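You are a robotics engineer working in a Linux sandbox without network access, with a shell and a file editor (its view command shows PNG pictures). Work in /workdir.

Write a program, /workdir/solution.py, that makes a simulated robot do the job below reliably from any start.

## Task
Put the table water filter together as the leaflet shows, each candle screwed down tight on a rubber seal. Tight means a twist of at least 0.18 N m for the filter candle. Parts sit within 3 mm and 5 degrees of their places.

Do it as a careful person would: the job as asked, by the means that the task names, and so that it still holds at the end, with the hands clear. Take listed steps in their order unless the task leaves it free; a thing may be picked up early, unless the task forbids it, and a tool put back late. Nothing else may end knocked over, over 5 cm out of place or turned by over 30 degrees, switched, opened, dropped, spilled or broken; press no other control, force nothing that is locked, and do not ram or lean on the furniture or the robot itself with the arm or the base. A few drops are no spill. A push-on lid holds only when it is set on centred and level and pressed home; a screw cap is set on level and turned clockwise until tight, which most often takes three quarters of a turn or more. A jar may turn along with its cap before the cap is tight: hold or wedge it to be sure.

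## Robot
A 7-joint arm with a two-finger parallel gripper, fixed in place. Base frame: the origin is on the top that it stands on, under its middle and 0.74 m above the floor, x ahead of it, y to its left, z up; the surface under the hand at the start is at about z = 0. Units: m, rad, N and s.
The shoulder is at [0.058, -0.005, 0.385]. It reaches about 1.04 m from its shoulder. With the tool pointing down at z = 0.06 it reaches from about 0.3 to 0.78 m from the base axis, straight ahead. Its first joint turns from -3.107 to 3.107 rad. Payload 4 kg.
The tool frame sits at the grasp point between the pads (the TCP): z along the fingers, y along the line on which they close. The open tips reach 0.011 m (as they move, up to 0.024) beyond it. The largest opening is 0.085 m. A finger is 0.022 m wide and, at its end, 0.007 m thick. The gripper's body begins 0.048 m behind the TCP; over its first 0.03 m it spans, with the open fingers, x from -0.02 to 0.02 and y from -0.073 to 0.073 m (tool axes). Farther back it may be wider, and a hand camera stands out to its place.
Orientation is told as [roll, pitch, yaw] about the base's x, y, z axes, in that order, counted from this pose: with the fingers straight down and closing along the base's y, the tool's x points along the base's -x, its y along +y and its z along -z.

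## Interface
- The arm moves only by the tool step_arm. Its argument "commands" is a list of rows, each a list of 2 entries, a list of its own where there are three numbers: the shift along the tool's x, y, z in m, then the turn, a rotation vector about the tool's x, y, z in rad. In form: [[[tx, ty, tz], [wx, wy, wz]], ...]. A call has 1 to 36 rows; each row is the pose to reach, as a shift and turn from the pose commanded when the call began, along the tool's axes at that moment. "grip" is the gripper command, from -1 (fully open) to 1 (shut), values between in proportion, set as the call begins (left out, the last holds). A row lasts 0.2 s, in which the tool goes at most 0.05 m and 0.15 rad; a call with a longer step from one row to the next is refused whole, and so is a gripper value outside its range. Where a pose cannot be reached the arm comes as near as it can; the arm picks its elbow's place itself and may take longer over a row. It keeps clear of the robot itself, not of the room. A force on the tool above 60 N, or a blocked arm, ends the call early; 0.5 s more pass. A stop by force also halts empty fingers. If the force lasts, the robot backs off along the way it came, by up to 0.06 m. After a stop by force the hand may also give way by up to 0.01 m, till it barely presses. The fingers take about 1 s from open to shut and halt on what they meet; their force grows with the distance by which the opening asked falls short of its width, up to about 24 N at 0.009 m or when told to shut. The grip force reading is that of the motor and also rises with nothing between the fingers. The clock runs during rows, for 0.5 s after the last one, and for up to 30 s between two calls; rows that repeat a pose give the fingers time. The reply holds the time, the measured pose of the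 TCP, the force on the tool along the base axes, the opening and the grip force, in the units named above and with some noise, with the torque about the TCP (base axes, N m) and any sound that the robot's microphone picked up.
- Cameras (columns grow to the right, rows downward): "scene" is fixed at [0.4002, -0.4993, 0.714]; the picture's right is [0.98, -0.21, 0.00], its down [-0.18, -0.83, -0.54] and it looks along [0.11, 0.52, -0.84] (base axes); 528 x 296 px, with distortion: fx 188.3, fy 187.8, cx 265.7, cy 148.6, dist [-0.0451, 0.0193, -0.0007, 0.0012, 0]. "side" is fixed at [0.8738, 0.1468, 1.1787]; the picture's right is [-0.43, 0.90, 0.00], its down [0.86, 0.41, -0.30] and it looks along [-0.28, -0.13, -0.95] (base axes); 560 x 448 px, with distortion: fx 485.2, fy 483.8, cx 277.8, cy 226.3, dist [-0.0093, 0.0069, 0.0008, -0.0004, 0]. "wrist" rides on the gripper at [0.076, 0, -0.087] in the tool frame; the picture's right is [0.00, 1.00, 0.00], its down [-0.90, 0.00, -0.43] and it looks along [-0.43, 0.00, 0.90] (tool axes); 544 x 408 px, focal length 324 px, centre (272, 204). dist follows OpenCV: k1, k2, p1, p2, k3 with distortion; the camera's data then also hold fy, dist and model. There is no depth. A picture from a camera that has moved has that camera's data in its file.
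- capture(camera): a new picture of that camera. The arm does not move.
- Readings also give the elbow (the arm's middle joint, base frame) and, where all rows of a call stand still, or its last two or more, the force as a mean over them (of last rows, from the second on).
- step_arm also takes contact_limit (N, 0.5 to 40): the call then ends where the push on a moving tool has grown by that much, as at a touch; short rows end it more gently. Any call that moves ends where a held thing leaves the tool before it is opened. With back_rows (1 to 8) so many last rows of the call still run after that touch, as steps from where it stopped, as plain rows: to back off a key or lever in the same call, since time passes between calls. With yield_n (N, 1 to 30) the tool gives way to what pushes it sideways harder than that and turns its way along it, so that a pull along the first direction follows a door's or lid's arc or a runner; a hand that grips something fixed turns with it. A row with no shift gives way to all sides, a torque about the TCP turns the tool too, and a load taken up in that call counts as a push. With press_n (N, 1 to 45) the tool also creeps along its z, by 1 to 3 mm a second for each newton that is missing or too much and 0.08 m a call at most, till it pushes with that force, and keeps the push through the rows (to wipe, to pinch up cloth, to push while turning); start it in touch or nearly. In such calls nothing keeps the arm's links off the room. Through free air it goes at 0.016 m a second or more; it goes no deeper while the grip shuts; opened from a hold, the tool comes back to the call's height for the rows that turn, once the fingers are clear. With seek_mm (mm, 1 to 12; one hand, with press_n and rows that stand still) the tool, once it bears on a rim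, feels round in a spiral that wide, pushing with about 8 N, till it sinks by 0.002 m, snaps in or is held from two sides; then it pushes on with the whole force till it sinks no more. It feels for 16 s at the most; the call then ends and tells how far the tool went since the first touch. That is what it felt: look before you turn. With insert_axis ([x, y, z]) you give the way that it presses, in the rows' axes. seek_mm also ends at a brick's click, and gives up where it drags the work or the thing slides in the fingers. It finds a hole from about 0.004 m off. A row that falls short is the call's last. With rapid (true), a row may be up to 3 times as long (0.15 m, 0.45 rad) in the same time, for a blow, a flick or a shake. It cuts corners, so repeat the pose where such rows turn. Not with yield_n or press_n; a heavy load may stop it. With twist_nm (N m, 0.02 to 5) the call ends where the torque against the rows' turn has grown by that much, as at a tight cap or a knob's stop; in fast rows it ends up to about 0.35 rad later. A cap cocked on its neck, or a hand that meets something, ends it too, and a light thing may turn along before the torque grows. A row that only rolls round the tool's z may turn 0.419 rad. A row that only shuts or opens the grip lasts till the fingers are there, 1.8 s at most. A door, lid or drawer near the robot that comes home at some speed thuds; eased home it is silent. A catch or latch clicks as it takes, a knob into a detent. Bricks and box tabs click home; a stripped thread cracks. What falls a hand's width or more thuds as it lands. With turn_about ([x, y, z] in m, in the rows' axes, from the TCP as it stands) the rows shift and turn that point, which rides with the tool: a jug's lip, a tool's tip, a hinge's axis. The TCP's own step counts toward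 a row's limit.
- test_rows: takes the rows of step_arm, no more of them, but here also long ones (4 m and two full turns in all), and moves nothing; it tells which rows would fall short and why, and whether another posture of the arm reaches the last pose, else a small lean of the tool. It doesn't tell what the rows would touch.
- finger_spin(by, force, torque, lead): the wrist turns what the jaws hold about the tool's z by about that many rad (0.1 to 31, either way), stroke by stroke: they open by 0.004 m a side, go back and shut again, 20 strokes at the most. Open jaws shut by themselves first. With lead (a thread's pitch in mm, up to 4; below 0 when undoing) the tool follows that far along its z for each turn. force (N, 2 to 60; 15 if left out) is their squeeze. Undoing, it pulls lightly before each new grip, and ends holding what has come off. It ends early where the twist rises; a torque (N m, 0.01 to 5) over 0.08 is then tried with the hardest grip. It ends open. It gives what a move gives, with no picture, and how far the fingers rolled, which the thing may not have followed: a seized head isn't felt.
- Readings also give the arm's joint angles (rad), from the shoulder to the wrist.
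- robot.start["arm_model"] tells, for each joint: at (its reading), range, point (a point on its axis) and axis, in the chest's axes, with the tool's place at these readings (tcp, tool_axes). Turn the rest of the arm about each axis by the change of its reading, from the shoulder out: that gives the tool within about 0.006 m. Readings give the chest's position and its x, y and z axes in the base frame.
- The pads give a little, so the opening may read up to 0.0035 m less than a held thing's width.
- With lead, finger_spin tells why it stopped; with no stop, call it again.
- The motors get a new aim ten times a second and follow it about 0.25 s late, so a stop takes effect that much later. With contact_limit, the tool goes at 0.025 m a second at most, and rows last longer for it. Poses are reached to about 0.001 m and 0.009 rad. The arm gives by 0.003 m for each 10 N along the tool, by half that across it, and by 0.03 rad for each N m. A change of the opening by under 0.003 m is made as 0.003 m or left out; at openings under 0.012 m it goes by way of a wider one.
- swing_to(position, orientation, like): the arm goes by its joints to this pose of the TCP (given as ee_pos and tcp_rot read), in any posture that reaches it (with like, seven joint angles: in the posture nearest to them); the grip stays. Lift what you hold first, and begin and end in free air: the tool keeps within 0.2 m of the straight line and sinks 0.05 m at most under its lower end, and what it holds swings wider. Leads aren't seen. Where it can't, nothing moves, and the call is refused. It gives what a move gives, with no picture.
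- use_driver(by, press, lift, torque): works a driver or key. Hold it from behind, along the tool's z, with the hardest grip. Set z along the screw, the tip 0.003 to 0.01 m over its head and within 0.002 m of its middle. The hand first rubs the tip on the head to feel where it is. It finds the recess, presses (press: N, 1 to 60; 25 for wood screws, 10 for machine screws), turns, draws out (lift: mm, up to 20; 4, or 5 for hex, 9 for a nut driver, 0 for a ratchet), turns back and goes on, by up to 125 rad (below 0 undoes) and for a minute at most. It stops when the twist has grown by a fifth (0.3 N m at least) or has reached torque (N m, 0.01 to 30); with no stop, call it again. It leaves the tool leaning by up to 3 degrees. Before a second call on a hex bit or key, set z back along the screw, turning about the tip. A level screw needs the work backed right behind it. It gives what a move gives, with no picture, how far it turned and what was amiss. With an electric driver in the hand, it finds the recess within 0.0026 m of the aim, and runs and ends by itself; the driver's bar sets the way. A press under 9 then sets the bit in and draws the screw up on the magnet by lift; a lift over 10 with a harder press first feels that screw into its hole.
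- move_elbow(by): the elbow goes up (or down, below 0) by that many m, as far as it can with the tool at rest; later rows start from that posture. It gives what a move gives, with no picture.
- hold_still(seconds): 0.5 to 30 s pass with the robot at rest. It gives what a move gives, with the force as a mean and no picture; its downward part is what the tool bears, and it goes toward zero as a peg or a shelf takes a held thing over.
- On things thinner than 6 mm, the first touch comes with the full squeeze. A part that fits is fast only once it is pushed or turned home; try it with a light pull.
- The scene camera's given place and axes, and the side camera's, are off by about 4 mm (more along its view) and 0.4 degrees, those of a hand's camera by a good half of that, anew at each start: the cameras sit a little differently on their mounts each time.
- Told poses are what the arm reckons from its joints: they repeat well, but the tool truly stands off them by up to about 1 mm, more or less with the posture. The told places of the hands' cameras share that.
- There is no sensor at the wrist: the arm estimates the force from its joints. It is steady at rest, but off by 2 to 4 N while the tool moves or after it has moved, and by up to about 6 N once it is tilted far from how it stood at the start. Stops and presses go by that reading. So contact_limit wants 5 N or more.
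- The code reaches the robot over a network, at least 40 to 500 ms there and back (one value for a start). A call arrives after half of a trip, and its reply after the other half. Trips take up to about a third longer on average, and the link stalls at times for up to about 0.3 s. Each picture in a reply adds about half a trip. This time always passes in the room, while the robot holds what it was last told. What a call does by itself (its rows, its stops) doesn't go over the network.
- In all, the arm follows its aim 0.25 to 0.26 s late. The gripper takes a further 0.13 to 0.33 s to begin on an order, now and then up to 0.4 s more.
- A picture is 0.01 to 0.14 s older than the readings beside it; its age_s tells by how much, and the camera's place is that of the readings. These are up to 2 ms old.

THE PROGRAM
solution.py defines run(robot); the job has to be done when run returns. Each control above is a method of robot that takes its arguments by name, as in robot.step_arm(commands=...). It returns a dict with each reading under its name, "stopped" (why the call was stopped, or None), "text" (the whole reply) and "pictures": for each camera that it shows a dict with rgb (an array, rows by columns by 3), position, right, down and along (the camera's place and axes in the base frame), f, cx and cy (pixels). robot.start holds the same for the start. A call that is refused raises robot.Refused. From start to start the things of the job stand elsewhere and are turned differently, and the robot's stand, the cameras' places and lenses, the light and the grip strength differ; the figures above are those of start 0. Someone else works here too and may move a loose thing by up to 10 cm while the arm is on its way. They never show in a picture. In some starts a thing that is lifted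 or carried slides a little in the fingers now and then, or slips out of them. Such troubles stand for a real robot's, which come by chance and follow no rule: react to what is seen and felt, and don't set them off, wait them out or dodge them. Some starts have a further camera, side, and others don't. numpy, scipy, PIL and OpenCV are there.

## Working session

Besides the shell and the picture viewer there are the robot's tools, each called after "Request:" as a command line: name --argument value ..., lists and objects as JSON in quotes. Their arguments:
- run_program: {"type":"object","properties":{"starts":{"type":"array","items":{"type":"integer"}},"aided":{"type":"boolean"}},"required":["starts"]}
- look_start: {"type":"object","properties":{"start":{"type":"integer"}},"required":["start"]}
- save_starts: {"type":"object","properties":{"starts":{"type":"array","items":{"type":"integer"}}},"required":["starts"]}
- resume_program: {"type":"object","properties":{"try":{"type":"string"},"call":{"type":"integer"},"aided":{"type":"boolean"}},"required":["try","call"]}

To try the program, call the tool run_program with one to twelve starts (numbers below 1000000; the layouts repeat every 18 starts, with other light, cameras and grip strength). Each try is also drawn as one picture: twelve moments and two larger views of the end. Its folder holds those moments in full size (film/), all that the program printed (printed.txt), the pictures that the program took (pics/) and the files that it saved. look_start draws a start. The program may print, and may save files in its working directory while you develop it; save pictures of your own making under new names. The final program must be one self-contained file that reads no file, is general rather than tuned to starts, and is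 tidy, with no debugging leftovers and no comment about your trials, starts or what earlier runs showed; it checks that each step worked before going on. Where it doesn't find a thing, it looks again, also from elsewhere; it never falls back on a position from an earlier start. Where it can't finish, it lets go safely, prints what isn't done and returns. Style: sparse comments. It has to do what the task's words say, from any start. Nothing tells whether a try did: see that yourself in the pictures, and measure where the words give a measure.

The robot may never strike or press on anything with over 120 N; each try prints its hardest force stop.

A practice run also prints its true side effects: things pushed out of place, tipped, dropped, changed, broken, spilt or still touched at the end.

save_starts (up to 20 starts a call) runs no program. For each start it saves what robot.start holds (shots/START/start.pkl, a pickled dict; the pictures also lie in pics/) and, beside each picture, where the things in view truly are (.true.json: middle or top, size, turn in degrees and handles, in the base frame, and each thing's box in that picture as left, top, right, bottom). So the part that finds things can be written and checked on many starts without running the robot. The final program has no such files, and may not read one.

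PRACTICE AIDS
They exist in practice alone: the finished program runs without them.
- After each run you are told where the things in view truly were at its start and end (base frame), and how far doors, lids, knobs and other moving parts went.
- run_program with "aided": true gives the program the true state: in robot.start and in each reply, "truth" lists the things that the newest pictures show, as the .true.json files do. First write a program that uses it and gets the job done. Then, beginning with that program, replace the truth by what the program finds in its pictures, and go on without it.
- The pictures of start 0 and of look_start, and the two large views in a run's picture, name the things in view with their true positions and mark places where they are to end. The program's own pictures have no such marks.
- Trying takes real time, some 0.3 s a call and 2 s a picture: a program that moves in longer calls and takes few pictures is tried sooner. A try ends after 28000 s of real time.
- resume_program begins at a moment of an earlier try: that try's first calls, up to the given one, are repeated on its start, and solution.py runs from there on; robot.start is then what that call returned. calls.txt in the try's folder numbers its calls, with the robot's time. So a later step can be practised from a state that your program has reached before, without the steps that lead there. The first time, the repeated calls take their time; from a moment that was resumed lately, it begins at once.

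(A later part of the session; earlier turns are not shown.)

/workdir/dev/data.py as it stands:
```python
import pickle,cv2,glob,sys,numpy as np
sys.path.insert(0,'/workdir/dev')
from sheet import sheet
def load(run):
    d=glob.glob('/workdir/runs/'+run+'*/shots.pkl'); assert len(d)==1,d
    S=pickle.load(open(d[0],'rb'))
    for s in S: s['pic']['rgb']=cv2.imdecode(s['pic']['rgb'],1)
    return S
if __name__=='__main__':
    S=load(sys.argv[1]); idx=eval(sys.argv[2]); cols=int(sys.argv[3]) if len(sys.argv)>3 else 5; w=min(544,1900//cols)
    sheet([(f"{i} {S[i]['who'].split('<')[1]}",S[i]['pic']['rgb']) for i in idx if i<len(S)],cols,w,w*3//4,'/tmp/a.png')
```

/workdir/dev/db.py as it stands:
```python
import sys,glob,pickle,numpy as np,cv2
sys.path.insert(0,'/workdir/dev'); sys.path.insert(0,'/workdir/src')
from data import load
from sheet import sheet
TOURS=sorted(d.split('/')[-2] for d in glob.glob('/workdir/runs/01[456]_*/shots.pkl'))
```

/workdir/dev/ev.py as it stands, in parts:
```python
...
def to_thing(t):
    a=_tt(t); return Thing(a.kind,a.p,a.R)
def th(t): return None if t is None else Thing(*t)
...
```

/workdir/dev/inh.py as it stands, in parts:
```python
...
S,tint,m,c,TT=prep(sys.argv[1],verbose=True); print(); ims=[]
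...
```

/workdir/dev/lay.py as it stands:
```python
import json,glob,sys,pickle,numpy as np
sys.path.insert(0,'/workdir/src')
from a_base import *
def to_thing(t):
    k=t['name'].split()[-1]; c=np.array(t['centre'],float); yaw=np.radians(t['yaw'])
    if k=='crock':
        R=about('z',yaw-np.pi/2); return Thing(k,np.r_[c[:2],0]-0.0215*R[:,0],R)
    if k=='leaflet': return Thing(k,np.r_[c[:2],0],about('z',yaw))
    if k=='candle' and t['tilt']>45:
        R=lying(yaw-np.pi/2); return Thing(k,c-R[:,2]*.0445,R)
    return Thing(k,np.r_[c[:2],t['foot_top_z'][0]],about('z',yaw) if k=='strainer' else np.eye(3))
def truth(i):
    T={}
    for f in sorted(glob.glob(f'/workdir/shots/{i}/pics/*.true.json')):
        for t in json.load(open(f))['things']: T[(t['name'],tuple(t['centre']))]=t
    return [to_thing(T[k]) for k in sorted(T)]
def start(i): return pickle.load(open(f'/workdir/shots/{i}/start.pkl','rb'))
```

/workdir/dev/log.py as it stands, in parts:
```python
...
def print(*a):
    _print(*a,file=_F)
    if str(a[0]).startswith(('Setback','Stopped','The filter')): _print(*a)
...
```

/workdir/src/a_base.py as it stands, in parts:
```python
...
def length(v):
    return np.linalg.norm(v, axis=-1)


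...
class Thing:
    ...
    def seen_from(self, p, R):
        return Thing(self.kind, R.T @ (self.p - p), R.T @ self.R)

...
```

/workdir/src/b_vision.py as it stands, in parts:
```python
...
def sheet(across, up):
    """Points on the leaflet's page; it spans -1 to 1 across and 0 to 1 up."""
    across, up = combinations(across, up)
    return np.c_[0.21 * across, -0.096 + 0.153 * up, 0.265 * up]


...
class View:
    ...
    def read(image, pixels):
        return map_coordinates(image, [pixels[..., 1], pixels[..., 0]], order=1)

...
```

```bash
cd /workdir; for s in 18 20 22 26; do echo "=== $s"; grep -E "^(in hand|landed|confirm|turned|bottom|Setback)" runs/017_start$s/log.txt | cut -c1-110 | awk '{printf "%s; ", $0} END{print ""}' | sed -E 's/([0-9]\.[0-9]{4})[0-9]+/\1/g; s/  +/ /g'; done
```

```text
=== 18
bottom seal 1.0 [0.8 0.3 0. ]; in hand seal 1.0 [ 0.5 -0.1 -0.1] [-0. -0.1 -0. ]; in hand seal 1.0 [-0.1 0. -0.1] [ 0. -0.1 -0. ]; in hand seal 0.9482 [ 0.7 -0.3 -0.1] [ 0. -0.1 -0. ]; landed seal 0.1138; confirm seal 0.8823 [4.5382e-04 3.9891e-05 0.0000e+00]; bottom seal 1.0 [ 0.6 -0.3 0. ]; in hand seal 1.0 [ 0.5 -0.1 -0.2] [-0. -0.1 -0. ]; in hand seal 0.9649 [-0.3 0.2 -0.1] [-0. -0. -0.]; in hand seal 0.9122 [-0.3 -0.1 -0.2] [ 0. -0.1 0. ]; landed seal 0.1144; confirm seal 0.9 [8.3566e-04 3.6592e-05 0.0000e+00]; bottom seal 1.0 [ 0.3 -0. 0. ]; in hand seal 1.0 [ 0.7 -0. -0.1] [ 0. -0.1 0. ]; in hand seal 0.9811 [-0.5 -0.1 -0.2] [ 0. -0.1 -0. ]; in hand seal 0.9433 [ 0. 0. -0.2] [-0. -0.1 -0. ]; landed seal 0.1141; confirm seal 0.8846 [ 2.4808e-04 -5.8293e-05 0.0000e+00]; bottom candle 0.8888 [-4.9 0.3 0. ]; bottom candle 0.9065 [-0.5 2. 0. ]; in hand candle 1.0 [-1.1 -0.5 0.8] [-0.1 -0.1 -0.1]; in hand candle 0.9736 [0.8 0.7 1.1] [ 0.2 -0.1 0.2]; bottom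 candle 1.0 [0.6 0.1 0. ]; in hand candle 0.9875 [ 0.5 -0.2 -0.3] [ 0.1 0.8 -0. ]; in hand candle 1.0 [-0.3 0.1 -0.1] [ 0. -0.2 -0. ]; in hand candle 0.9876 [0.2 0.1 0. ] [-0.1 -0.1 0. ]; landed candle 0.1143; turned 18.5952; confirm candle 0.7818 [-8.5030e-05 -4.9558e-04 0.0000e+00]; bottom candle 0.5454 [0.3 0.3 0. ]; in hand candle 0.9696 [-0.4 0.1 0.9] [-0.1 -1.8 -0.1]; in hand candle 1.0 [-1.3 -0.3 1. ] [-0.2 0.1 -0.3]; bottom candle 1.0 [ 0.6 -0.2 0. ]; in hand candle 1.0 [ 0.3 0.1 -0.7] [ 0.1 0.9 -0. ]; in hand candle 1.0 [ 0.4 -0.3 0.1] [ 0.1 -0.5 -0. ]; in hand candle 0.9873 [-0.6 -0.2 -0.1] [-0.2 -0. -0. ]; landed candle 0.1148; turned 18.7674; confirm candle 0.9818 [-0.0004 -0.0002 0. ]; bottom candle 0.92 [-0.1 -0. 0. ]; in hand candle 0.8846 [ 0.1 0. -0.3] [ 0. -1.1 -0. ]; in hand candle 0.9615 [-0.3 -0. 0.2] [-0. -0.3 0.1]; bottom candle 0.6761 [-1.1 1.5 0. ]; in hand candle 0.6933 [-1. -0.4 0.8] [-0.1 0.2 -0.1]; in hand candle 0.9868 [-0.1 0.2 0.4] [0.1 0.3 0.1]; bottom candle 1.0 [ 0.4 -0. 0. ]; in hand candle 1.0 [-0.2 -0.1 -0.4] [0. 0.6 0. ]; in hand candle 0.9487 [-0.5 -0.1 -0.1] [0. 0.2 0. ]; in hand candle 0.9480 [-0.2 0.3 0.1] [-0.1 -0.4 -0. ]; landed candle 0.1140; turned 18.7765; confirm candle 0.8909 [ 0.0008 -0.0012 0. ]; bottom drum 0.4807 [0.1 0.3 0. ]; Setback: the drum is not in the hand; bottom drum 0.6439 [ 0.1 -0.4 0. ]; Setback: the drum lies oddly in the hand; bottom drum 0.7385 [-0.1 -0.1 0. ]; in hand drum 0.9090 [ 1.3 0.3 -0.2] [-0.2 -0.2 0. ]; in hand drum 0.9127 [-0.6 -0. -0.1] [-0.1 0. -0. ]; in hand drum 0.7674 [ 0.2 -0.1 -0. ] [-0. -0. -0.1]; landed drum 0.1009; confirm drum 0.7916 [ 2.4017e-06 -2.6761e-04 0.0000e+00]; bottom strainer 0.9795 [ 0.2 -0.1 0. ]; in hand strainer 0.9964 [ 0.3 -0.1 0.1] [ 0.3 -0.4 0. ]; in hand strainer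 0.8491 [ 0.1 -0.1 -0.5] [ 0.2 0.2 -0. ]; in hand strainer 0.8485 [-0.2 -0.3 0.1] [ 0. -0.1 0. ]; landed strainer 0.2042; confirm strainer 0.9831 [ 9.8684e-05 -6.6115e-04 0.0000e+00]; bottom lid 1.0 [0.2 0.3 0. ]; in hand lid 0.9869 [-0.2 -0.3 -0.1] [ 0.1 0.1 -0. ]; in hand lid 0.9411 [ 0. 0.2 -0.1] [-0. -0.7 0. ]; in hand lid 0.9869 [ 0.1 -0.3 0.3] [ 0.1 0.2 -0. ]; landed lid 0.2177; confirm lid 0.9817 [-2.8142e-05 -1.1898e-04 0.0000e+00]; 
=== 20
bottom seal 1.0 [0.1 0.2 0. ]; in hand seal 1.0 [ 0. 0.2 -0.1] [ 0. -0.1 0. ]; in hand seal 1.0 [ 0.5 -0.2 0.1] [ 0. -0. -0.]; in hand seal 0.9473 [-0.5 0. -0.1] [ 0. -0.1 0. ]; landed seal 0.1132; confirm seal 0.8846 [1.0697e-03 3.9621e-05 0.0000e+00]; bottom seal 1.0 [0.6 0.1 0. ]; in hand seal 1.0 [ 0.2 -0. -0.1] [-0. -0.1 -0. ]; in hand seal 1.0 [-0. -0.1 -0. ] [ 0. -0. -0.]; in hand seal 0.9482 [ 0.4 -0.1 -0. ] [ 0. -0.1 -0. ]; landed seal 0.1154; confirm seal 0.9 [ 0.0007 -0.0002 0. ]; bottom seal 1.0 [0.1 0.3 0. ]; in hand seal 1.0 [ 0.5 -0.2 0.2] [0. 0. 0.]; in hand seal 0.8928 [-0.3 0. -0.1] [-0. -0.1 0. ]; in hand seal 0.8928 [ 0.3 0. -0.1] [-0. -0.1 0. ]; landed seal 0.1169; Setback: the seal stopped 0 mm short of its seat; in hand seal 0.8947 [-0.3 -0.1 -0.1] [ 0. -0.1 0. ]; in hand seal 0.8620 [-0. 0.3 -0.2] [ 0. -0.1 -0. ]; landed seal 0.1135; confirm seal 0.9019 [0.0004 0.0002 0. ]; bottom candle 0.9065 [-0.5 1.3 0. ]; in hand candle 1.0 [-0.3 -0.1 1. ] [-0. -0. -0.]; in hand candle 1.0 [-0.6 0.4 0.6] [0.1 0.1 0.1]; bottom candle 1.0 [ 0.4 -0.3 0. ]; in hand candle 1.0 [ 0.5 -0.1 -0.2] [-0. 0.7 -0. ]; in hand candle 0.9746 [-0.8 0.2 -0.3] [-0.1 0.3 0. ]; in hand candle 1.0 [ 0.3 -0.1 0.1] [-0.2 -0.2 0. ]; landed candle 0.1146; turned 18.9213; confirm candle 0.7857 [-0.0003 -0.0004 0. ]; bottom candle 0.7363 [ 6.7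 -2.4 0. ]; bottom candle 0.7115 [ 5.9 -2. 0. ]; bottom candle 0.7522 [ 5.8 -0.9 0. ]; bottom candle 0.7572 [ 6.1 -1.9 0. ]; bottom candle 0.7142 [ 6.2 -1.2 0. ]; bottom candle 0.75 [-2.4 1.9 0. ]; in hand candle 0.9012 [-0.9 -0.5 0.1] [-0.1 -0.5 -0.1]; in hand candle 1.0 [-0.4 0.3 0.6] [ 0.1 -0.6 0.1]; bottom candle 1.0 [ 0. -0.1 0. ]; in hand candle 1.0 [ 0.3 -0. -0.1] [-0.2 0.6 0. ]; in hand candle 1.0 [-0.7 -0.1 -0.5] [-0.2 0.7 -0. ]; in hand candle 0.9876 [0.1 0. 0.5] [-0.2 -0.9 0. ]; landed candle 0.1142; turned 18.8956; confirm candle 0.9454 [0.0003 0.0001 0. ]; bottom candle 0.7870 [ 2.9 -0.4 0. ]; in hand candle 0.6341 [-1.4 -0.3 3.4] [-0.1 -1.5 -0.1]; in hand candle 1.0 [ 0. 0.6 -1.4] [0.2 0.1 0.2]; bottom candle 1.0 [ 0.1 -0.2 0. ]; in hand candle 1.0 [ 0.5 -0.2 -0.4] [-0. 0.7 -0. ]; in hand candle 0.9404 [-0.8 0.1 0.2] [-0.1 -0. -0. ]; in hand candle 0.9876 [ 0.2 0.2 -0. ] [-0.2 -0.2 0. ]; landed candle 0.1145; turned 18.8495; confirm candle 0.8571 [ 2.6699e-04 -6.0935e-05 0.0000e+00]; bottom drum 0.8018 [ 0.1 -0. 0. ]; in hand drum 0.8636 [-0.6 -0.5 -0.2] [ 0.4 -0. 0.1]; in hand drum 0.9 [-0. -0. 0.1] [ 0. -0.1 -0. ]; in hand drum 0.7388 [ 0.4 0.2 -0. ] [ 0. 0.1 -0. ]; landed drum 0.1007; confirm drum 0.7933 [-0.0004 -0.0001 0. ]; bottom strainer 0.9415 [-0.2 0.2 0. ]; in hand strainer 0.9789 [-0.2 0.2 0.2] [-0. -0.2 0. ]; in hand strainer 0.8596 [-0.2 -0. 0.2] [ 0.1 0. -0. ]; in hand strainer 0.8485 [-0.4 -0.4 -0.3] [-0.2 0. 0. ]; landed strainer 0.2042; confirm strainer 0.9966 [0.0009 0.0004 0. ]; bottom lid 1.0 [0. 0.1 0. ]; in hand lid 1.0 [ 0.4 -0.5 0.3] [ 0.1 -0.6 -0. ]; Setback: it found no way there; nothing moved; in hand lid 0.9102 [-0. 0.4 0.1] [0. 0.6 0. ]; in hand lid 0.9225 [-0.2 0.2 -0. ] [-0. -0.1 0. ]; landed lid 0.2178; confirm lid 0.9818 [0.0010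 0.0002 0. ]; 
=== 22
bottom seal 1.0 [0.1 0. 0. ]; in hand seal 1.0 [ 0.2 -0.3 0. ] [-0. -0. -0.]; in hand seal 0.9830 [-0.5 -0.1 -0.1] [-0. -0.1 0. ]; in hand seal 0.9180 [ 0.1 0. -0.2] [ 0. -0.1 0. ]; landed seal 0.1162; confirm seal 0.8846 [7.6780e-04 4.2190e-05 0.0000e+00]; bottom seal 1.0 [0.1 0.1 0. ]; in hand seal 1.0 [ 0.1 -0.3 -0.3] [-0. -0.1 -0. ]; in hand seal 1.0 [-0.1 0.2 0. ] [-0. -0. -0.]; in hand seal 0.9824 [-0.1 0.2 -0. ] [-0. -0.1 0. ]; landed seal 0.1148; confirm seal 0.9019 [0.0005 0.0001 0. ]; bottom seal 1.0 [0.1 0.1 0. ]; in hand seal 1.0 [ 0.3 -0.2 -0.1] [-0. -0.1 0. ]; in hand seal 0.9090 [-0.5 -0.1 -0.2] [ 0. -0.1 -0. ]; in hand seal 0.875 [ 0. 0.1 -0.1] [-0. -0.1 -0. ]; landed seal 0.1154; confirm seal 0.8867 [ 0.0003 -0.0002 0. ]; bottom candle 0.875 [-2.2 -1.8 0. ]; in hand candle 0.9866 [-2.1 0.4 0.8] [ 0.1 -0.4 0.1]; in hand candle 1.0 [-0.2 -0.5 0.1] [-0.2 -0.1 -0.2]; bottom candle 1.0 [0.2 0.1 0. ]; in hand candle 1.0 [ 0.9 -0. -0.3] [ 0.1 0.6 -0. ]; in hand candle 1.0 [-0.4 -0.1 -0.1] [ 0.1 -0.1 -0. ]; in hand candle 0.9259 [-0.1 0.1 -0.1] [0. 0.1 0. ]; landed candle 0.1142; turned 18.9287; confirm candle 0.9272 [-4.8078e-04 -1.1654e-05 0.0000e+00]; bottom candle 0.8828 [4.6 1.6 0. ]; bottom candle 0.8018 [-0.2 -2.8 0. ]; in hand candle 0.7894 [ 0.2 0.2 -1.5] [0.1 1.1 0. ]; in hand candle 1.0 [-1.5 -0.2 2.5] [-0.1 -1.3 -0.1]; bottom candle 0.9756 [0.2 0.1 0. ]; in hand candle 1.0 [ 0.1 0.2 -0.6] [-0.2 0.7 0. ]; in hand candle 0.9523 [ 0.1 -0.3 0.4] [ 0. -0.6 0. ]; in hand candle 1.0 [-0.3 -0. -0.3] [-0. 0.5 0. ]; landed candle 0.1145; turned 18.7953; confirm candle 0.9090 [-1.2034e-05 4.8535e-05 0.0000e+00]; Setback: stopped in row 3: the force on the tool passed its limit at 76 N (the readings are from after the sto; Setback: stopped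 in row 3: the force on the tool passed its limit at 88 N (the readings are from after the sto; Setback: stopped in row 3: the force on the tool passed its limit at 79 N (the readings are from after the sto; Setback: stopped in row 3: the force on the tool passed its limit at 77 N (the readings are from after the sto; Setback: stopped in row 3: the force on the tool passed its limit at 84 N (the readings are from after the sto; Setback: stopped in row 3: the force on the tool passed its limit at 85 N (the readings are from after the sto; 
=== 26
bottom seal 1.0 [0.4 0. 0. ]; in hand seal 0.9661 [ 0.7 -0. -0.1] [-0. -0.1 -0. ]; in hand seal 1.0 [-0.1 0. -0. ] [-0. -0.1 0. ]; in hand seal 0.9137 [-0.2 -0.2 -0.1] [-0. -0.1 -0. ]; landed seal 0.1163; confirm seal 0.8846 [ 0.0010 -0.0006 0. ]; bottom seal 1.0 [-0.2 0.2 0. ]; in hand seal 1.0 [ 0.8 0.1 -0.1] [-0. -0.1 0. ]; in hand seal 1.0 [-0.3 -0.2 0. ] [-0. -0. 0.]; in hand seal 0.9824 [-0.3 0.1 -0.1] [-0. -0.1 0. ]; landed seal 0.1162; confirm seal 0.8846 [ 0.0004 -0.0006 0. ]; bottom seal 1.0 [-0.1 0. 0. ]; Setback: the seal lies oddly in the hand; Setback: the seal lies oddly in the hand; bottom seal 0.9866 [-0.1 0.3 0. ]; in hand seal 1.0 [ 0.5 -0.5 -0.2] [-0. -0.1 -0. ]; in hand seal 0.9444 [-0.2 0.4 -0. ] [-0. -0.1 0. ]; in hand seal 0.8679 [-0.6 0. 0.6] [-0. 0.2 0. ]; landed seal 0.1176; Setback: the seal stopped 1 mm short of its seat; in hand seal 0.9259 [-0. 0.1 0.5] [ 0. 0.1 -0. ]; in hand seal 0.8214 [ 0.6 -0. 0.6] [0. 0.2 0. ]; landed seal 0.1145; confirm seal 0.8846 [ 7.1425e-04 -8.2877e-05 0.0000e+00]; bottom candle 0.9916 [-0.6 0. 0. ]; in hand candle 0.95 [-0.3 -0.1 -0.7] [0. 0.4 0.2]; in hand candle 0.975 [-0.1 0.2 -0.1] [ 0. -0.3 -0.1]; bottom candle 0.8938 [-6.3 1.5 0. ]; bottom candle 0.8660 [0.6 1.6 0.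 ]; Setback: the candle is not in the hand; bottom candle 0.9375 [-6.5 1.2 0. ]; bottom candle 0.8828 [-0.8 1.2 0. ]; in hand candle 1.0 [-0.1 0.1 0.5] [-0. 0.5 0. ]; in hand candle 0.9873 [-1. 0. 1.1] [-0. 0.1 -0. ]; bottom candle 0.9921 [-0.2 0.6 0. ]; in hand candle 1.0 [ 0.2 -0. -0.5] [-0.1 0.7 0. ]; in hand candle 1.0 [-0.5 -0.2 -0.2] [ 0. 0.1 -0. ]; in hand candle 1.0 [-0.3 0.1 0.1] [-0.1 -0.3 0. ]; landed candle 0.1144; turned 18.8994; confirm candle 0.8421 [ 0.0001 -0.0007 0. ]; bottom candle 1.0 [0.5 0.1 0. ]; in hand candle 1.0 [-0.7 -0.4 -0.1] [-0. -1.6 0.2]; in hand candle 1.0 [-0.4 -0.3 0.6] [-0. -0.8 -0.1]; bottom candle 0.9298 [-3.1 1.4 0. ]; in hand candle 1.0 [-1.8 -0.2 -0. ] [-0.1 0.4 -0.1]; in hand candle 1.0 [0.2 0.5 1.2] [ 0.1 -0. 0.1]; bottom candle 0.992 [-0. -0.1 0. ]; in hand candle 0.9876 [ 0.2 0. -0.5] [-0.3 0.9 0. ]; in hand candle 1.0 [1.8 0.5 2.9] [ 0. -2.2 0. ]; in hand candle 0.9876 [-0.9 -0.7 1. ] [-0. 0.4 -0. ]; landed candle 0.1161; turned 18.9208; confirm candle 1.0 [ 5.8067e-05 -1.6300e-04 0.0000e+00]; bottom candle 1.0 [-0. 0. 0.]; in hand candle 1.0 [ 0.4 0.2 -0.9] [ 0.1 -0.1 -0.2]; in hand candle 1.0 [-0.4 -0.3 -0.1] [ 0.1 0. -0.1]; bottom candle 0.9026 [ 0.2 -1.5 0. ]; in hand candle 0.9876 [-0.1 -0.2 1.2] [-0. -0.2 -0. ]; in hand candle 1.0 [-0.3 -0. 0.4] [-0. 0.3 -0. ]; bottom candle 0.9921 [-0.3 0.1 0. ]; in hand candle 1.0 [ 0.7 0.8 -0.9] [-0.3 0.7 0. ]; in hand candle 0.9277 [-0.4 -0.3 0.2] [-0.2 -0.1 0. ]; in hand candle 0.9761 [ 0. -0.2 0.4] [-0.1 -0.3 0. ]; landed candle 0.1141; turned 18.8924; confirm candle 0.8596 [ 0.0001 -0.0004 0. ]; bottom drum 0.6886 [0.1 0.2 0. ]; in hand drum 0.6117 [ 0. -0.8 0.2] [0.3 0. 0.1]; in hand drum 0.9 [ 0.2 0. -0.4] [-0. 0.1 0.1]; in hand drum 0.7182 [-0.2 0.3 -0.1] [0. 0. 0.]; landed drum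 0.1011; confirm drum 0.7213 [0.0004 0.0003 0. ]; bottom strainer 0.9689 [-0.1 0.3 0. ]; in hand strainer 0.9375 [ 0.5 0.2 -1. ] [ 0.3 -0. -0. ]; in hand strainer 0.8506 [-0.9 0. 1. ] [-0.2 -0. 0. ]; in hand strainer 0.8339 [ 0. -0.8 0.1] [ 0.2 -0. -0. ]; landed strainer 0.2039; confirm strainer 0.9835 [0.0003 0.0003 0. ]; bottom lid 1.0 [0. 0.1 0. ]; in hand lid 1.0 [ 0.3 -0. 0.3] [-0.1 -0.1 0. ]; in hand lid 0.9871 [ 0. -0.1 0.1] [-0.1 0. 0. ]; in hand lid 0.9935 [ 0.2 0.3 -0.3] [ 0.1 -0.5 -0. ]; landed lid 0.2178; confirm lid 0.9820 [ 0.0001 -0.0006 0. ]; 
```

```bash
cd /workdir; cat > dev/mix.py <<'E'
import sys; sys.path.insert(0,'/workdir/dev')
from data import *
items=[]
for a in sys.argv[2:]:
    run,idx=a.split(':'); S=load(run)
    for i in eval('['+idx+']'):
        if i<len(S): items.append((f"{run[-2:]} {i} {S[i]['who'].split('<')[1]}",S[i]['pic']['rgb']))
cols=int(sys.argv[1]); w=min(544,1900//cols)
sheet(items,cols,w,w*3//4,'/tmp/a.png')
E
python3 dev/mix.py 5 017_start18:87,88,89,92,93,94,95 017_start26:27,28,29,30,31,59,60,61; cat dev/ev.py; cat dev/inh.py
```

```text
import sys; sys.path.insert(0,'/workdir/dev')
from db import *
from lay import to_thing as _tt
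import types,time,collections
exec(open('/workdir/src/a_base.py').read()); exec(open('/workdir/src/b_vision.py').read())
def to_thing(t):
    a=_tt(t); return Thing(a.kind,a.p,a.R)
def th(t): return None if t is None else Thing(*t)
def arm_of(s): return types.SimpleNamespace(p=s['p'],R=s['R'],width=s['width'])
def tint0(S):
    e=Eye(None); e.balance([View(s['pic'],arm_of(s),np.ones(3),np.zeros(6)) for s in S[:5]]); return e.tint
def draw(v,things,k=2,col=(255,255,0),im=None,in_hand=False):
    if im is None: im=cv2.resize(v.picture['rgb'],None,fx=k,fy=k,interpolation=cv2.INTER_CUBIC)
    for t in things:
        for o in v.outlines(t)+(HOLES if t.kind=='crock' else []):
            P,n,off,_=v.edges(t,o,.001,v.past_fingers); u=v.project(P)[0]
            for a,nn,d in zip(u,n,off):
                cv2.circle(im,tuple(np.round((a+.5)*k-.5).astype(int).tolist()),1,col if abs(d)<1.2 else (255,0,255),-1)
    return im
def prep(run,cal=(11,12,13,14),verbose=False):
    S=load(run); tint=tint0(S); e=Eye(None)
    idx=[i for i,s in enumerate(S) if 'calibrate' in s['who']][-4:]
    V=[View(S[i]['pic'],arm_of(S[i]),tint,np.zeros(6)) for i in idx]
    c=None
    for v in V: c=v.find_crock(c) or c
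    c=e.calibrate(V,c)
    TT={}
    for s in S:
        for t in s['truth'] or []:
            if t['name'].split()[-1] in('crock','leaflet'): TT.setdefault(t['name'].split()[-1],to_thing(t))
    if verbose:
        r=e.result; n=len(r.fun)-6
        print(run,'n',n//2,'rms',np.round(np.sqrt((r.fun[:n]**2).mean()),2),'mount',np.round(e.mount*1e3,1),'crock err',np.round((c.p-TT['crock'].p)[:2]*1e3,1),np.round(np.degrees(wrap(heading(c.R[:,0])-heading(TT['crock'].R[:,0]))),1),end=' ')
    return S,tint,e.mount,c,TT
def truths(s,TT):
    T=[to_thing(t) for t in s['truth']]
    return T+[t for k,t in TT.items() if all(o.kind!=k for o in T)]
def view(s,tint,mount): return View(s['pic'],arm_of(s),tint,mount,th(s['held']))
exec(open('/workdir/dev/ev.py').read())
S,tint,m,c,TT=prep(sys.argv[1],verbose=True); print(); ims=[]
for i,s in enumerate(S):
    h=th(s['held'])
    if not h: continue
    v=view(s,tint,m); g=v.in_hand(h); T=[to_thing(t) for t in s['truth'] or []]
    T=[t.seen_from(s['p'],s['R']) for t in T if t.kind==h.kind]; t=min(T,key=lambda t:length(t.middle-h.middle),default=None)
    tl=[x['tilt'] for x in s['truth'] or [] if x['name'].endswith(h.kind) and length(np.array(x['centre'])-h.carried_by(s['p'],s['R']).middle)<.02]
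    print(i,h.kind,s['who'].split('<')[2],round(v.support,2),'fit-prior',g and np.round((g.middle-h.middle)*1e3,1),g and np.round(np.degrees(rotvec(g.R@h.R.T)),1),'truth-prior',t and np.round((t.middle-h.middle)*1e3,1),'tilt',tl,g and round(np.degrees(np.arccos(g.carried_by(s['p'],s['R']).R[2,2])),1))
    ims.append((str(i),draw(v,[(g or h).carried_by(s['p'],s['R'])],1)))
sel=eval(sys.argv[2]) if len(sys.argv)>2 else range(0,len(ims),2)
__import__('sheet').sheet([x for x in ims if int(x[0]) in sel],4,476,357,'/tmp/a.png')
```

View /tmp/a.png

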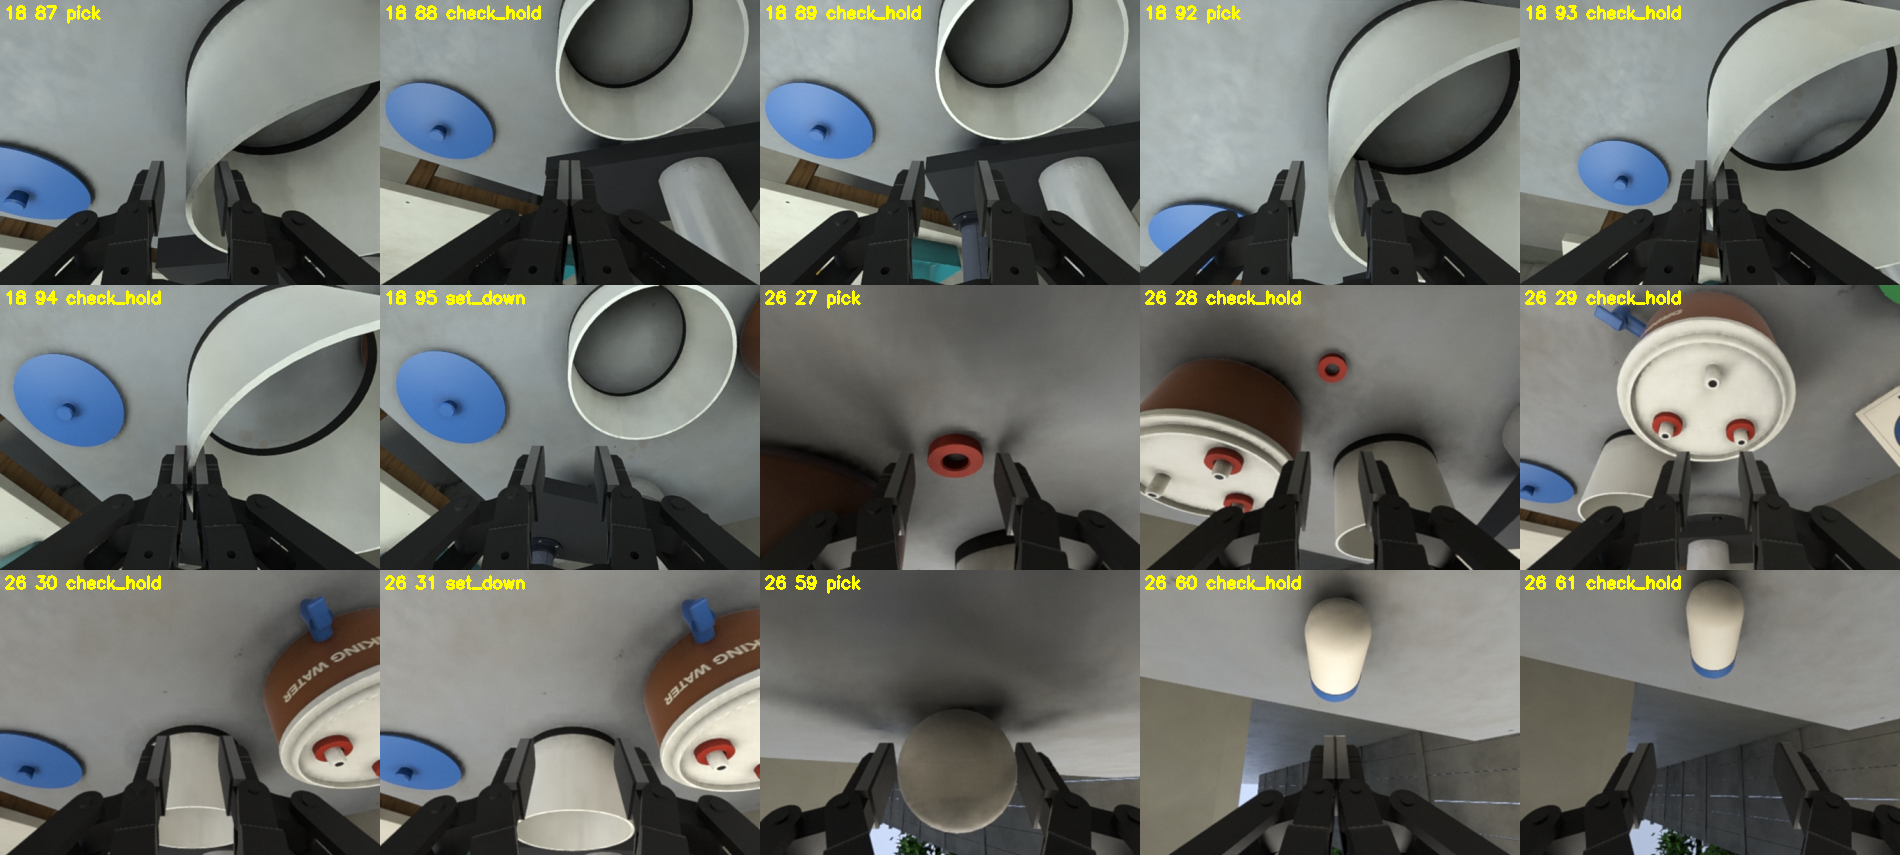

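```bash
cd /workdir; cat > dev/rel.py <<'E'
exec(open('/workdir/dev/ev.py').read())
np.set_printoptions(suppress=True,precision=1,linewidth=200)
for a in sys.argv[1:]:
    run,kind,idx=a.split(':'); S=load(run)
    for i in (eval('['+idx+']') if idx else range(len(S))):
        s=S[i]; T=[(to_thing(t),t) for t in s['truth'] or [] if t['name'].endswith(kind)]
        if not T: continue
        t,raw=min(T,key=lambda t:length(t[0].middle-s['p']))
        if not idx and length(t.middle-s['p'])>0.11: continue
        h=th(s['held']); L=[th(x) for x in s['loose'] if x[0]==kind]; l=min(L,key=lambda x:length(x.middle-t.middle),default=None)
        print(run[-2:],i,s['who'].split('<')[1],'z',round(s['p'][2]*1e3,1),'lean',round(np.degrees(np.arccos(-s['R'][2,2])),1),'w',s['width'],'true in tool',t.seen_from(s['p'],s['R']).middle*1e3,'tilt',raw['tilt'],'belief',h.middle*1e3 if h else l and l.seen_from(s['p'],s['R']).middle*1e3)
E
python3 dev/rel.py 017_start26:seal: 017_start18:drum:87,88,89,92,93,94,95,98,99,100,101 017_start26:candle:57,58,59,60,61; grep -h "grip<pick" runs/017_start*/log.txt | cut -c1-170
```

```text
26 10 pick z 66.0 lean 0.4 w 0.0464 true in tool [ 1.3 -0.2 62. ] tilt 0 belief [ 1.5  0.1 62. ]
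26 11 pick z 26.0 lean 0.1 w 0.0464 true in tool [-0.3  0.9 22. ] tilt 0 belief [-0.7  0.7 22. ]
26 12 check_hold z 166.9 lean 0.1 w 0.0296 true in tool [ 0.   0.1 22.9] tilt 0 belief [-0.6  0.  22.5]
26 13 check_hold z 216.2 lean 0.3 w 0.0296 true in tool [ 0.6  0.9 22.2] tilt 0 belief [ 0.1 -0.  22.4]
26 14 check_hold z 176.1 lean 0.2 w 0.0296 true in tool [-0.3  0.6 22.1] tilt 0 belief [-0.   0.  22.4]
26 15 fit_seal z 213.7 lean 0.3 w 0.046 true in tool [-0.8  0.3 93.7] tilt 3 belief [-97.6  37.8 209.4]
26 18 pick z 68.1 lean 10.2 w 0.0456 true in tool [ 5.7 -0.9 64.1] tilt 0 belief [ 5.5 -0.7 64.1]
26 19 pick z 27.4 lean 10.0 w 0.0456 true in tool [ 1.4  0.4 23.5] tilt 0 belief [ 1.2  0.2 23.5]
26 20 check_hold z 168.1 lean 10.0 w 0.0296 true in tool [ 2.   0.5 23.1] tilt 0 belief [ 1.6  0.  23.5]
26 21 check_hold z 217.8 lean 9.8 w 0.0296 true in tool [ 1.4  0.6 23.9] tilt 0 belief [ 2.4  0.1 23.4]
26 22 check_hold z 176.3 lean 9.9 w 0.0296 true in tool [ 1.4  0.8 23.4] tilt 0 belief [ 2.1 -0.1 23.4]
26 23 fit_seal z 214.6 lean 10.0 w 0.046 true in tool [14.4  0.2 93.5] tilt 2 belief [-101.8   77.   232.2]
26 26 pick z 68.7 lean 20.1 w 0.0456 true in tool [12.1  0.5 64.5] tilt 0 belief [11.7  0.5 64.6]
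26 27 pick z 29.3 lean 19.7 w 0.0456 true in tool [ 5.2  0.1 25. ] tilt 0 belief [ 4.6 -0.  25.2]
26 38 pick z 68.4 lean 20.0 w 0.046 true in tool [11.9 -0.3 64.2] tilt 0 belief [11.4  0.  64.4]
26 39 pick z 28.3 lean 20.0 w 0.046 true in tool [ 4.5  0.7 24.2] tilt 0 belief [ 3.6  0.5 24.6]
26 40 check_hold z 168.4 lean 20.0 w 0.03 true in tool [ 4.2 -0.  24.4] tilt 0 belief [ 4.1  0.  24.8]
26 41 check_hold z 218.5 lean 20.1 w 0.03 true in tool [ 4.4  0.9 24.5] tilt 0 belief [ 4.6 -0.5 24.6]
26 42 check_hold z 178.2 lean 19.6 w 0.0296 true in tool [ 3.2  0.7 26.7] tilt 3 belief [ 4.4 -0.1 24.6]
26 43 check_hold z 218.4 lean 20.1 w 0.0296 true in tool [ 4.   0.9 26.7] tilt 3 belief [ 3.8 -0.1 25.2]
26 44 check_hold z 180.6 lean 19.8 w 0.0296 true in tool [ 3.4  0.5 28.1] tilt 3 belief [ 3.8 -0.  25.7]
26 45 fit_seal z 216.9 lean 20.4 w 0.0464 true in tool [28.4  1.7 93.9] tilt 3 belief None
18 87 pick z 119.0 lean 20.1 w 0.03 true in tool [14.5 80.3 56.5] tilt 0 belief [15.5 80.9 56.1]
18 88 check_hold z 251.8 lean 19.7 w 0.0 true in tool [ 62.5  69.9 180.5] tilt 0 belief [15.  81.  55.6]
18 89 check_hold z 251.6 lean 19.8 w 0.03 true in tool [ 62.7  69.7 180.2] tilt 0 belief None
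18 92 pick z 118.8 lean 9.9 w 0.03 true in tool [ 7.8 81.7 57.5] tilt 0 belief [ 8.4 81.7 57.4]
18 93 check_hold z 258.2 lean 9.9 w 0.0035 true in tool [ 8.1 80.9 63.4] tilt 1 belief [ 8.5 81.3 56.9]
18 94 check_hold z 259.4 lean 9.8 w 0.0035 true in tool [ 7.9 81.6 64. ] tilt 1 belief [ 8.5 81.3 56.9]
18 95 set_down z 265.1 lean 10.1 w 0.03 true in tool [ 34.1  81.5 200.8] tilt 0 belief [ 35.   81.8 200.7]
18 98 pick z 156.3 lean 0.2 w 0.03 true in tool [  1.  -81.8  95.1] tilt 0 belief [  1.4 -81.8  95.1]
18 99 pick z 117.2 lean 0.1 w 0.03 true in tool [ -2.  -80.9  56.4] tilt 0 belief [ -1.1 -80.9  56.4]
18 100 check_hold z 256.2 lean 0.0 w 0.0035 true in tool [ -0.4 -81.3  57.2] tilt 0 belief [ -0.8 -81.6  56.2]
18 101 check_hold z 333.3 lean 0.2 w 0.0035 true in tool [ -0.3 -81.6  56.5] tilt 0 belief [  0.5 -81.3  56. ]
26 57 pick z 165.9 lean 45.0 w 0.0664 true in tool [ 60.    0.6 142.1] tilt 90 belief [ 59.9   0.4 142.2]
26 58 pick z 80.4 lean 45.1 w 0.0664 true in tool [24.8  0.1 56.4] tilt 90 belief [24.8 -0.  56.4]
26 59 pick z 26.0 lean 45.0 w 0.0664 true in tool [ 1.8 -0.3  2.5] tilt 90 belief [ 1.8 -0.4  2.4]
26 60 check_hold z 122.2 lean 45.0 w 0.0108 true in tool [41.6  1.8 98.7] tilt 90 belief [1.5 0.  2.7]
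26 61 check_hold z 154.2 lean 45.0 w 0.0664 true in tool [ 54.5   1.  131.1] tilt 90 belief [ 187.9 -267.8   -1. ]
 27 t60/42 step_arm<grip<pick n1 p[0.4216 0.2679 0.0264] q[0.63 0.95 -0.01 1.84 0.01 0.35 -0.53] F[0.6 0.5 1.8] Tz0.03 w0.0297 g8.0 
 58 t96/76 step_arm<grip<pick n1 p[0.7142 -0.1196 0.0259] q[-0.18 1.27 0.01 0.88 -0.01 0.99 0.01] F[1.0 0.5 0.4] Tz0.03 w0.03 g6.9 
 83 t125/102 step_arm<grip<pick n1 p[0.4031 0.147 0.0281] q[0.35 0.94 -0.02 1.92 -0.05 0.45 -0.18] F[-0.5 1.0 1.2] Tz0.05 w0.03 g6.7 
116 t164/139 step_arm<grip<pick n1 p[0.6007 0.1117 0.0256] q[-0.19 1.33 -0.05 1.11 -0.69 1.2 -0.69] F[0.6 1.6 2.0] Tz0.36 w0.0456 g42.0 
134 t194/168 step_arm<grip<pick n1 p[0.6786 -0.0754 0.0753] q[-0.13 1.1 -0.0 1.13 0.01 0.92 -0.52] F[1.5 -0.7 1.1] Tz0.1 w0.0448 g41.8 
184 t304/303 step_arm<grip<pick n1 p[0.7695 -0.2816 0.039] q[-0.67 1.55 -0.0 0.49 -0.89 1.17 -0.59] F[-1.3 -0.8 3.4] Tz0.05 w0.0451 g41.3 
202 t336/333 step_arm<grip<pick n1 p[0.7182 -0.1984 0.0752] q[-0.29 1.26 0.02 0.73 -0.02 1.15 -0.51] F[-0.5 0.5 0.3] Tz-0.19 w0.0443 g42.1 
247 t443/475 step_arm<grip<pick n1 p[0.4131 -0.2203 0.0259] q[-0.55 0.92 0.01 1.96 -0.04 0.25 -1.62] F[0.5 -0.4 0.9] Tz-0.04 w0.0456 g41.6 
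266 t472/499 step_arm<grip<pick n1 p[0.4791 0.1578 0.026] q[0.06 1.33 -0.04 1.12 -0.39 1.4 -0.4] F[-1.4 0.1 2.8] Tz0.13 w0.0459 g41.8 
284 t507/528 step_arm<grip<pick n1 p[0.5191 0.162 0.0756] q[0.34 0.88 0.0 1.72 -0.0 0.55 -0.52] F[0.4 1.1 -0.1] Tz0.12 w0.044 g42.0 
330 t613/681 step_arm<grip<pick n1 p[0.2843 0.1358 0.1191] q[0.26 0.68 -0.07 2.2 -0.28 0.57 -0.31] F[-0.3 1.6 0.3] Tz0.14 w0.0041 g39.2 
341 t625/692 step_arm<grip<pick n1 p[0.3037 0.1411 0.1188] q[0.33 0.61 -0.06 2.3 -0.28 0.35 -0.58] F[-0.6 0.3 0.5] Tz0.19 w0.0035 g39.2 
361 t652/715 step_arm<grip<pick n1 p[0.3987 0.0893 0.117] q[0.25 0.63 -0.01 2.18 0.01 0.33 0.23] F[-0.5 -2.1 1.0] Tz0.03 w0.0035 g39.4 
381 t678/742 step_arm<grip<pick n1 p[0.5389 -0.3425 0.0317] q[-0.61 1.11 0.03 1.29 -0.03 0.74 0.02] F[0.2 0.8 0.9] Tz0.13 w0.0159 g42.8 
401 t707/769 step_arm<grip<pick n1 p[0.181 0.3948 0.0423] q[1.26 0.88 -0.02 1.97 0.04 0.29 -0.03] F[0.0 -0.2 2.0] Tz-0.05 w0.0251 g42.7 
 27 t57/41 step_arm<grip<pick n1 p[0.4393 0.3379 0.0263] q[0.73 1.01 -0.0 1.62 0.01 0.52 -0.53] F[-0.3 -0.8 3.4] Tz0.12 w0.0299 g7.6 
 52 t86/68 step_arm<grip<pick n1 p[0.5068 0.1677 0.0259] q[0.35 0.97 -0.0 1.74 0.0 0.43 0.27] F[0.5 -1.3 2.4] Tz-0.09 w0.0297 g6.9 
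 77 t113/96 step_arm<grip<pick n1 p[0.3789 0.221 0.0276] q[0.61 0.9 0.0 2.06 0.01 0.18 -0.0] F[-2.1 -1.2 3.5] Tz0.0 w0.0299 g6.5 
115 t155/141 step_arm<grip<pick n1 p[0.5856 -0.0191 0.0255] q[-0.44 1.3 -0.04 1.22 -0.71 1.17 -0.61] F[0.9 -0.4 1.2] Tz-0.09 w0.0455 g42.3 
133 t186/172 step_arm<grip<pick n1 p[0.6013 0.041 0.0755] q[0.07 0.96 -0.0 1.5 0.0 0.69 -0.53] F[-2.0 -0.3 2.6] Tz-0.17 w0.0436 g41.9 
213 t328/326 step_arm<grip<pick n1 p[0.7598 -0.1945 0.0318] q[-0.59 1.57 -0.03 0.46 -0.81 1.29 -0.91] F[1.1 -0.9 2.8] Tz0.09 w0.0451 g41.9 
231 t357/353 step_arm<grip<pick n1 p[0.7202 -0.199 0.0749] q[-0.3 1.26 -0.0 0.72 0.0 1.15 -0.52] F[-2.3 -2.2 0.5] Tz0.04 w0.0451 g42.9 
272 t460/485 step_arm<grip<pick n1 p[0.7157 -0.0361 0.033] q[-0.43 1.22 -0.1 1.48 -1.47 0.64 -0.94] F[-0.3 -2.0 1.0] Tz-0.03 w0.0451 g42.4 
290 t491/513 step_arm<grip<pick n1 p[0.6799 -0.0797 0.075] q[-0.13 1.1 -0.01 1.12 0.0 0.92 -0.52] F[-0.6 -0.7 2.0] Tz-0.07 w0.046 g42.4 
335 t592/657 step_arm<grip<pick n1 p[0.2616 0.2326 0.1174] q[0.86 0.6 0.01 2.32 -0.02 0.22 -1.36] F[-0.4 -0.5 -0.9] Tz-0.21 w0.0024 g39.1 
355 t617/684 step_arm<grip<pick n1 p[0.52 -0.2491 0.032] q[-0.49 1.01 0.01 1.58 -0.02 0.55 0.03] F[-1.4 -0.5 0.8] Tz-0.07 w0.0161 g43.9 
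375 t643/711 step_arm<grip<pick n1 p[0.0777 0.374 0.0427] q[1.52 0.85 -0.01 2.1 0.04 0.18 -0.03] F[-1.7 -0.4 1.1] Tz-0.09 w0.0253 g43.1 
 27 t58/42 step_arm<grip<pick n1 p[0.5802 0.239 0.0259] q[0.42 1.09 -0.02 1.36 0.02 0.69 0.51] F[-0.7 -1.0 1.5] Tz0.12 w0.0301 g6.9 
 52 t87/68 step_arm<grip<pick n1 p[0.3498 -0.1366 0.0278] q[-0.44 0.9 0.01 2.11 -0.03 0.3 0.03] F[0.9 -0.9 2.3] Tz0.17 w0.0295 g5.7 
 77 t116/97 step_arm<grip<pick n1 p[0.35 0.1539 0.0281] q[0.48 0.91 -0.01 2.07 0.03 0.33 -0.03] F[-0.2 -0.8 1.2] Tz0.08 w0.0301 g6.5 
106 t157/131 step_arm<grip<pick n1 p[0.6599 0.1044 0.0253] q[0.53 1.4 0.04 0.91 0.74 1.25 0.83] F[1.0 -1.9 1.4] Tz0.06 w0.0456 g36.8 
124 t187/159 step_arm<grip<pick n1 p[0.6002 0.1592 0.0757] q[0.29 0.98 0.01 1.42 -0.0 0.74 0.53] F[0.3 -1.5 0.7] Tz0.13 w0.0443 g38.1 
176 t306/290 step_arm<grip<pick n1 p[0.806 -0.0967 0.0248] q[0.14 1.31 0.08 1.18 1.34 0.54 1.05] F[0.5 -0.9 1.5] Tz0.25 w0.0456 g38.0 
194 t338/317 step_arm<grip<pick n1 p[0.7182 -0.0813 0.075] q[-0.12 1.19 0.0 0.91 -0.01 1.04 0.53] F[-0.3 -0.9 2.0] Tz0.2 w0.0459 g37.6 
 27 t64/46 step_arm<grip<pick n1 p[0.4751 0.3249 0.0265] q[0.66 1.03 0.0 1.55 -0.0 0.56 -0.52] F[0.2 0.8 -0.2] Tz0.05 w0.0296 g10.0 
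 52 t96/76 step_arm<grip<pick n1 p[0.347 0.2473 0.0274] q[0.66 0.94 -0.02 1.91 -0.05 0.46 -0.18] F[-1.5 1.4 2.2] Tz0.22 w0.0291 g10.5 
 77 t128/107 step_arm<grip<pick n1 p[0.3345 -0.1148 0.0327] q[-0.82 0.94 -0.16 2.2 -0.64 0.26 -0.35] F[0.5 -3.4 10.3] Tz0.12 w0.0276 g6.8 
110 t175/144 step_arm<grip<pick n1 p[0.3336 -0.1133 0.0287] q[-0.98 0.98 -0.32 2.27 -0.85 0.08 -0.32] F[1.8 0.1 0.9] Tz0.08 w0.03 g8.8 
142 t216/191 step_arm<grip<pick n1 p[0.6709 -0.1585 0.0256] q[-0.25 1.2 0.0 1.08 -0.0 0.87 0.12] F[-1.1 0.0 -0.2] Tz0.11 w0.0456 g37.3 
167 t253/223 step_arm<grip<pick n1 p[0.5586 0.1982 0.026] q[-0.11 1.16 -0.11 1.8 -1.56 0.67 -0.26] F[5.1 0.4 1.9] Tz0.82 w0.0456 g37.2 
205 t294/257 step_arm<grip<pick n1 p[0.5574 0.1999 0.0258] q[-0.1 1.16 -0.1 1.82 -1.61 0.67 -0.22] F[4.2 -0.1 -0.8] Tz0.73 w0.0456 g37.4 
223 t327/285 step_arm<grip<pick n1 p[0.5586 0.164 0.0747] q[0.31 0.93 -0.0 1.57 0.0 0.64 -0.52] F[0.9 0.8 0.1] Tz0.05 w0.0436 g36.5 
264 t435/418 step_arm<grip<pick n1 p[0.7672 -0.0499 0.0251] q[-0.07 1.42 0.02 0.53 -0.03 1.19 -0.77] F[0.1 1.4 1.6] Tz0.15 w0.0456 g37.1 
281 t461/440 step_arm<grip<pick n1 p[0.6819 -0.082 0.0261] q[-0.47 1.53 -0.06 0.57 -0.63 1.47 -0.91] F[4.7 -1.2 -0.3] Tz0.74 w0.0456 g36.6 
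299 t494/469 step_arm<grip<pick n1 p[0.6805 -0.118 0.0755] q[-0.2 1.11 -0.0 1.1 -0.0 0.92 -0.52] F[0.7 0.3 0.4] Tz0.13 w0.044 g36.1 
338 t602/595 step_arm<grip<pick n1 p[0.8077 -0.2383 0.0263] q[-0.45 1.41 -0.05 0.65 -0.38 0.83 1.1] F[1.1 -0.3 0.1] Tz0.18 w0.0456 g36.7 
356 t632/618 step_arm<grip<pick n1 p[0.6826 -0.08 0.0268] q[0.2 1.51 0.05 0.61 0.65 1.45 0.91] F[-4.2 1.9 1.7] Tz0.38 w0.0456 g36.5 
374 t666/646 step_arm<grip<pick n1 p[0.6794 -0.0457 0.0749] q[-0.08 1.09 -0.01 1.14 0.01 0.91 0.52] F[-0.4 -0.1 1.3] Tz0.18 w0.044 g36.8 
416 t771/797 step_arm<grip<pick n1 p[0.3378 0.1434 0.1165] q[0.48 0.6 0.01 2.3 -0.02 0.24 -1.35] F[-0.1 0.7 1.9] Tz0.07 w0.0036 g34.3 
436 t800/826 step_arm<grip<pick n1 p[0.5947 -0.3018 0.0309] q[-0.5 1.15 0.02 1.17 -0.03 0.82 0.02] F[0.3 0.4 0.2] Tz0.15 w0.0159 g38.2 
456 t830/850 step_arm<grip<pick n1 p[0.2276 0.3766 0.042] q[1.14 0.88 -0.01 1.98 0.03 0.29 -0.03] F[0.0 -1.0 0.2] Tz0.1 w0.0256 g38.7 
```

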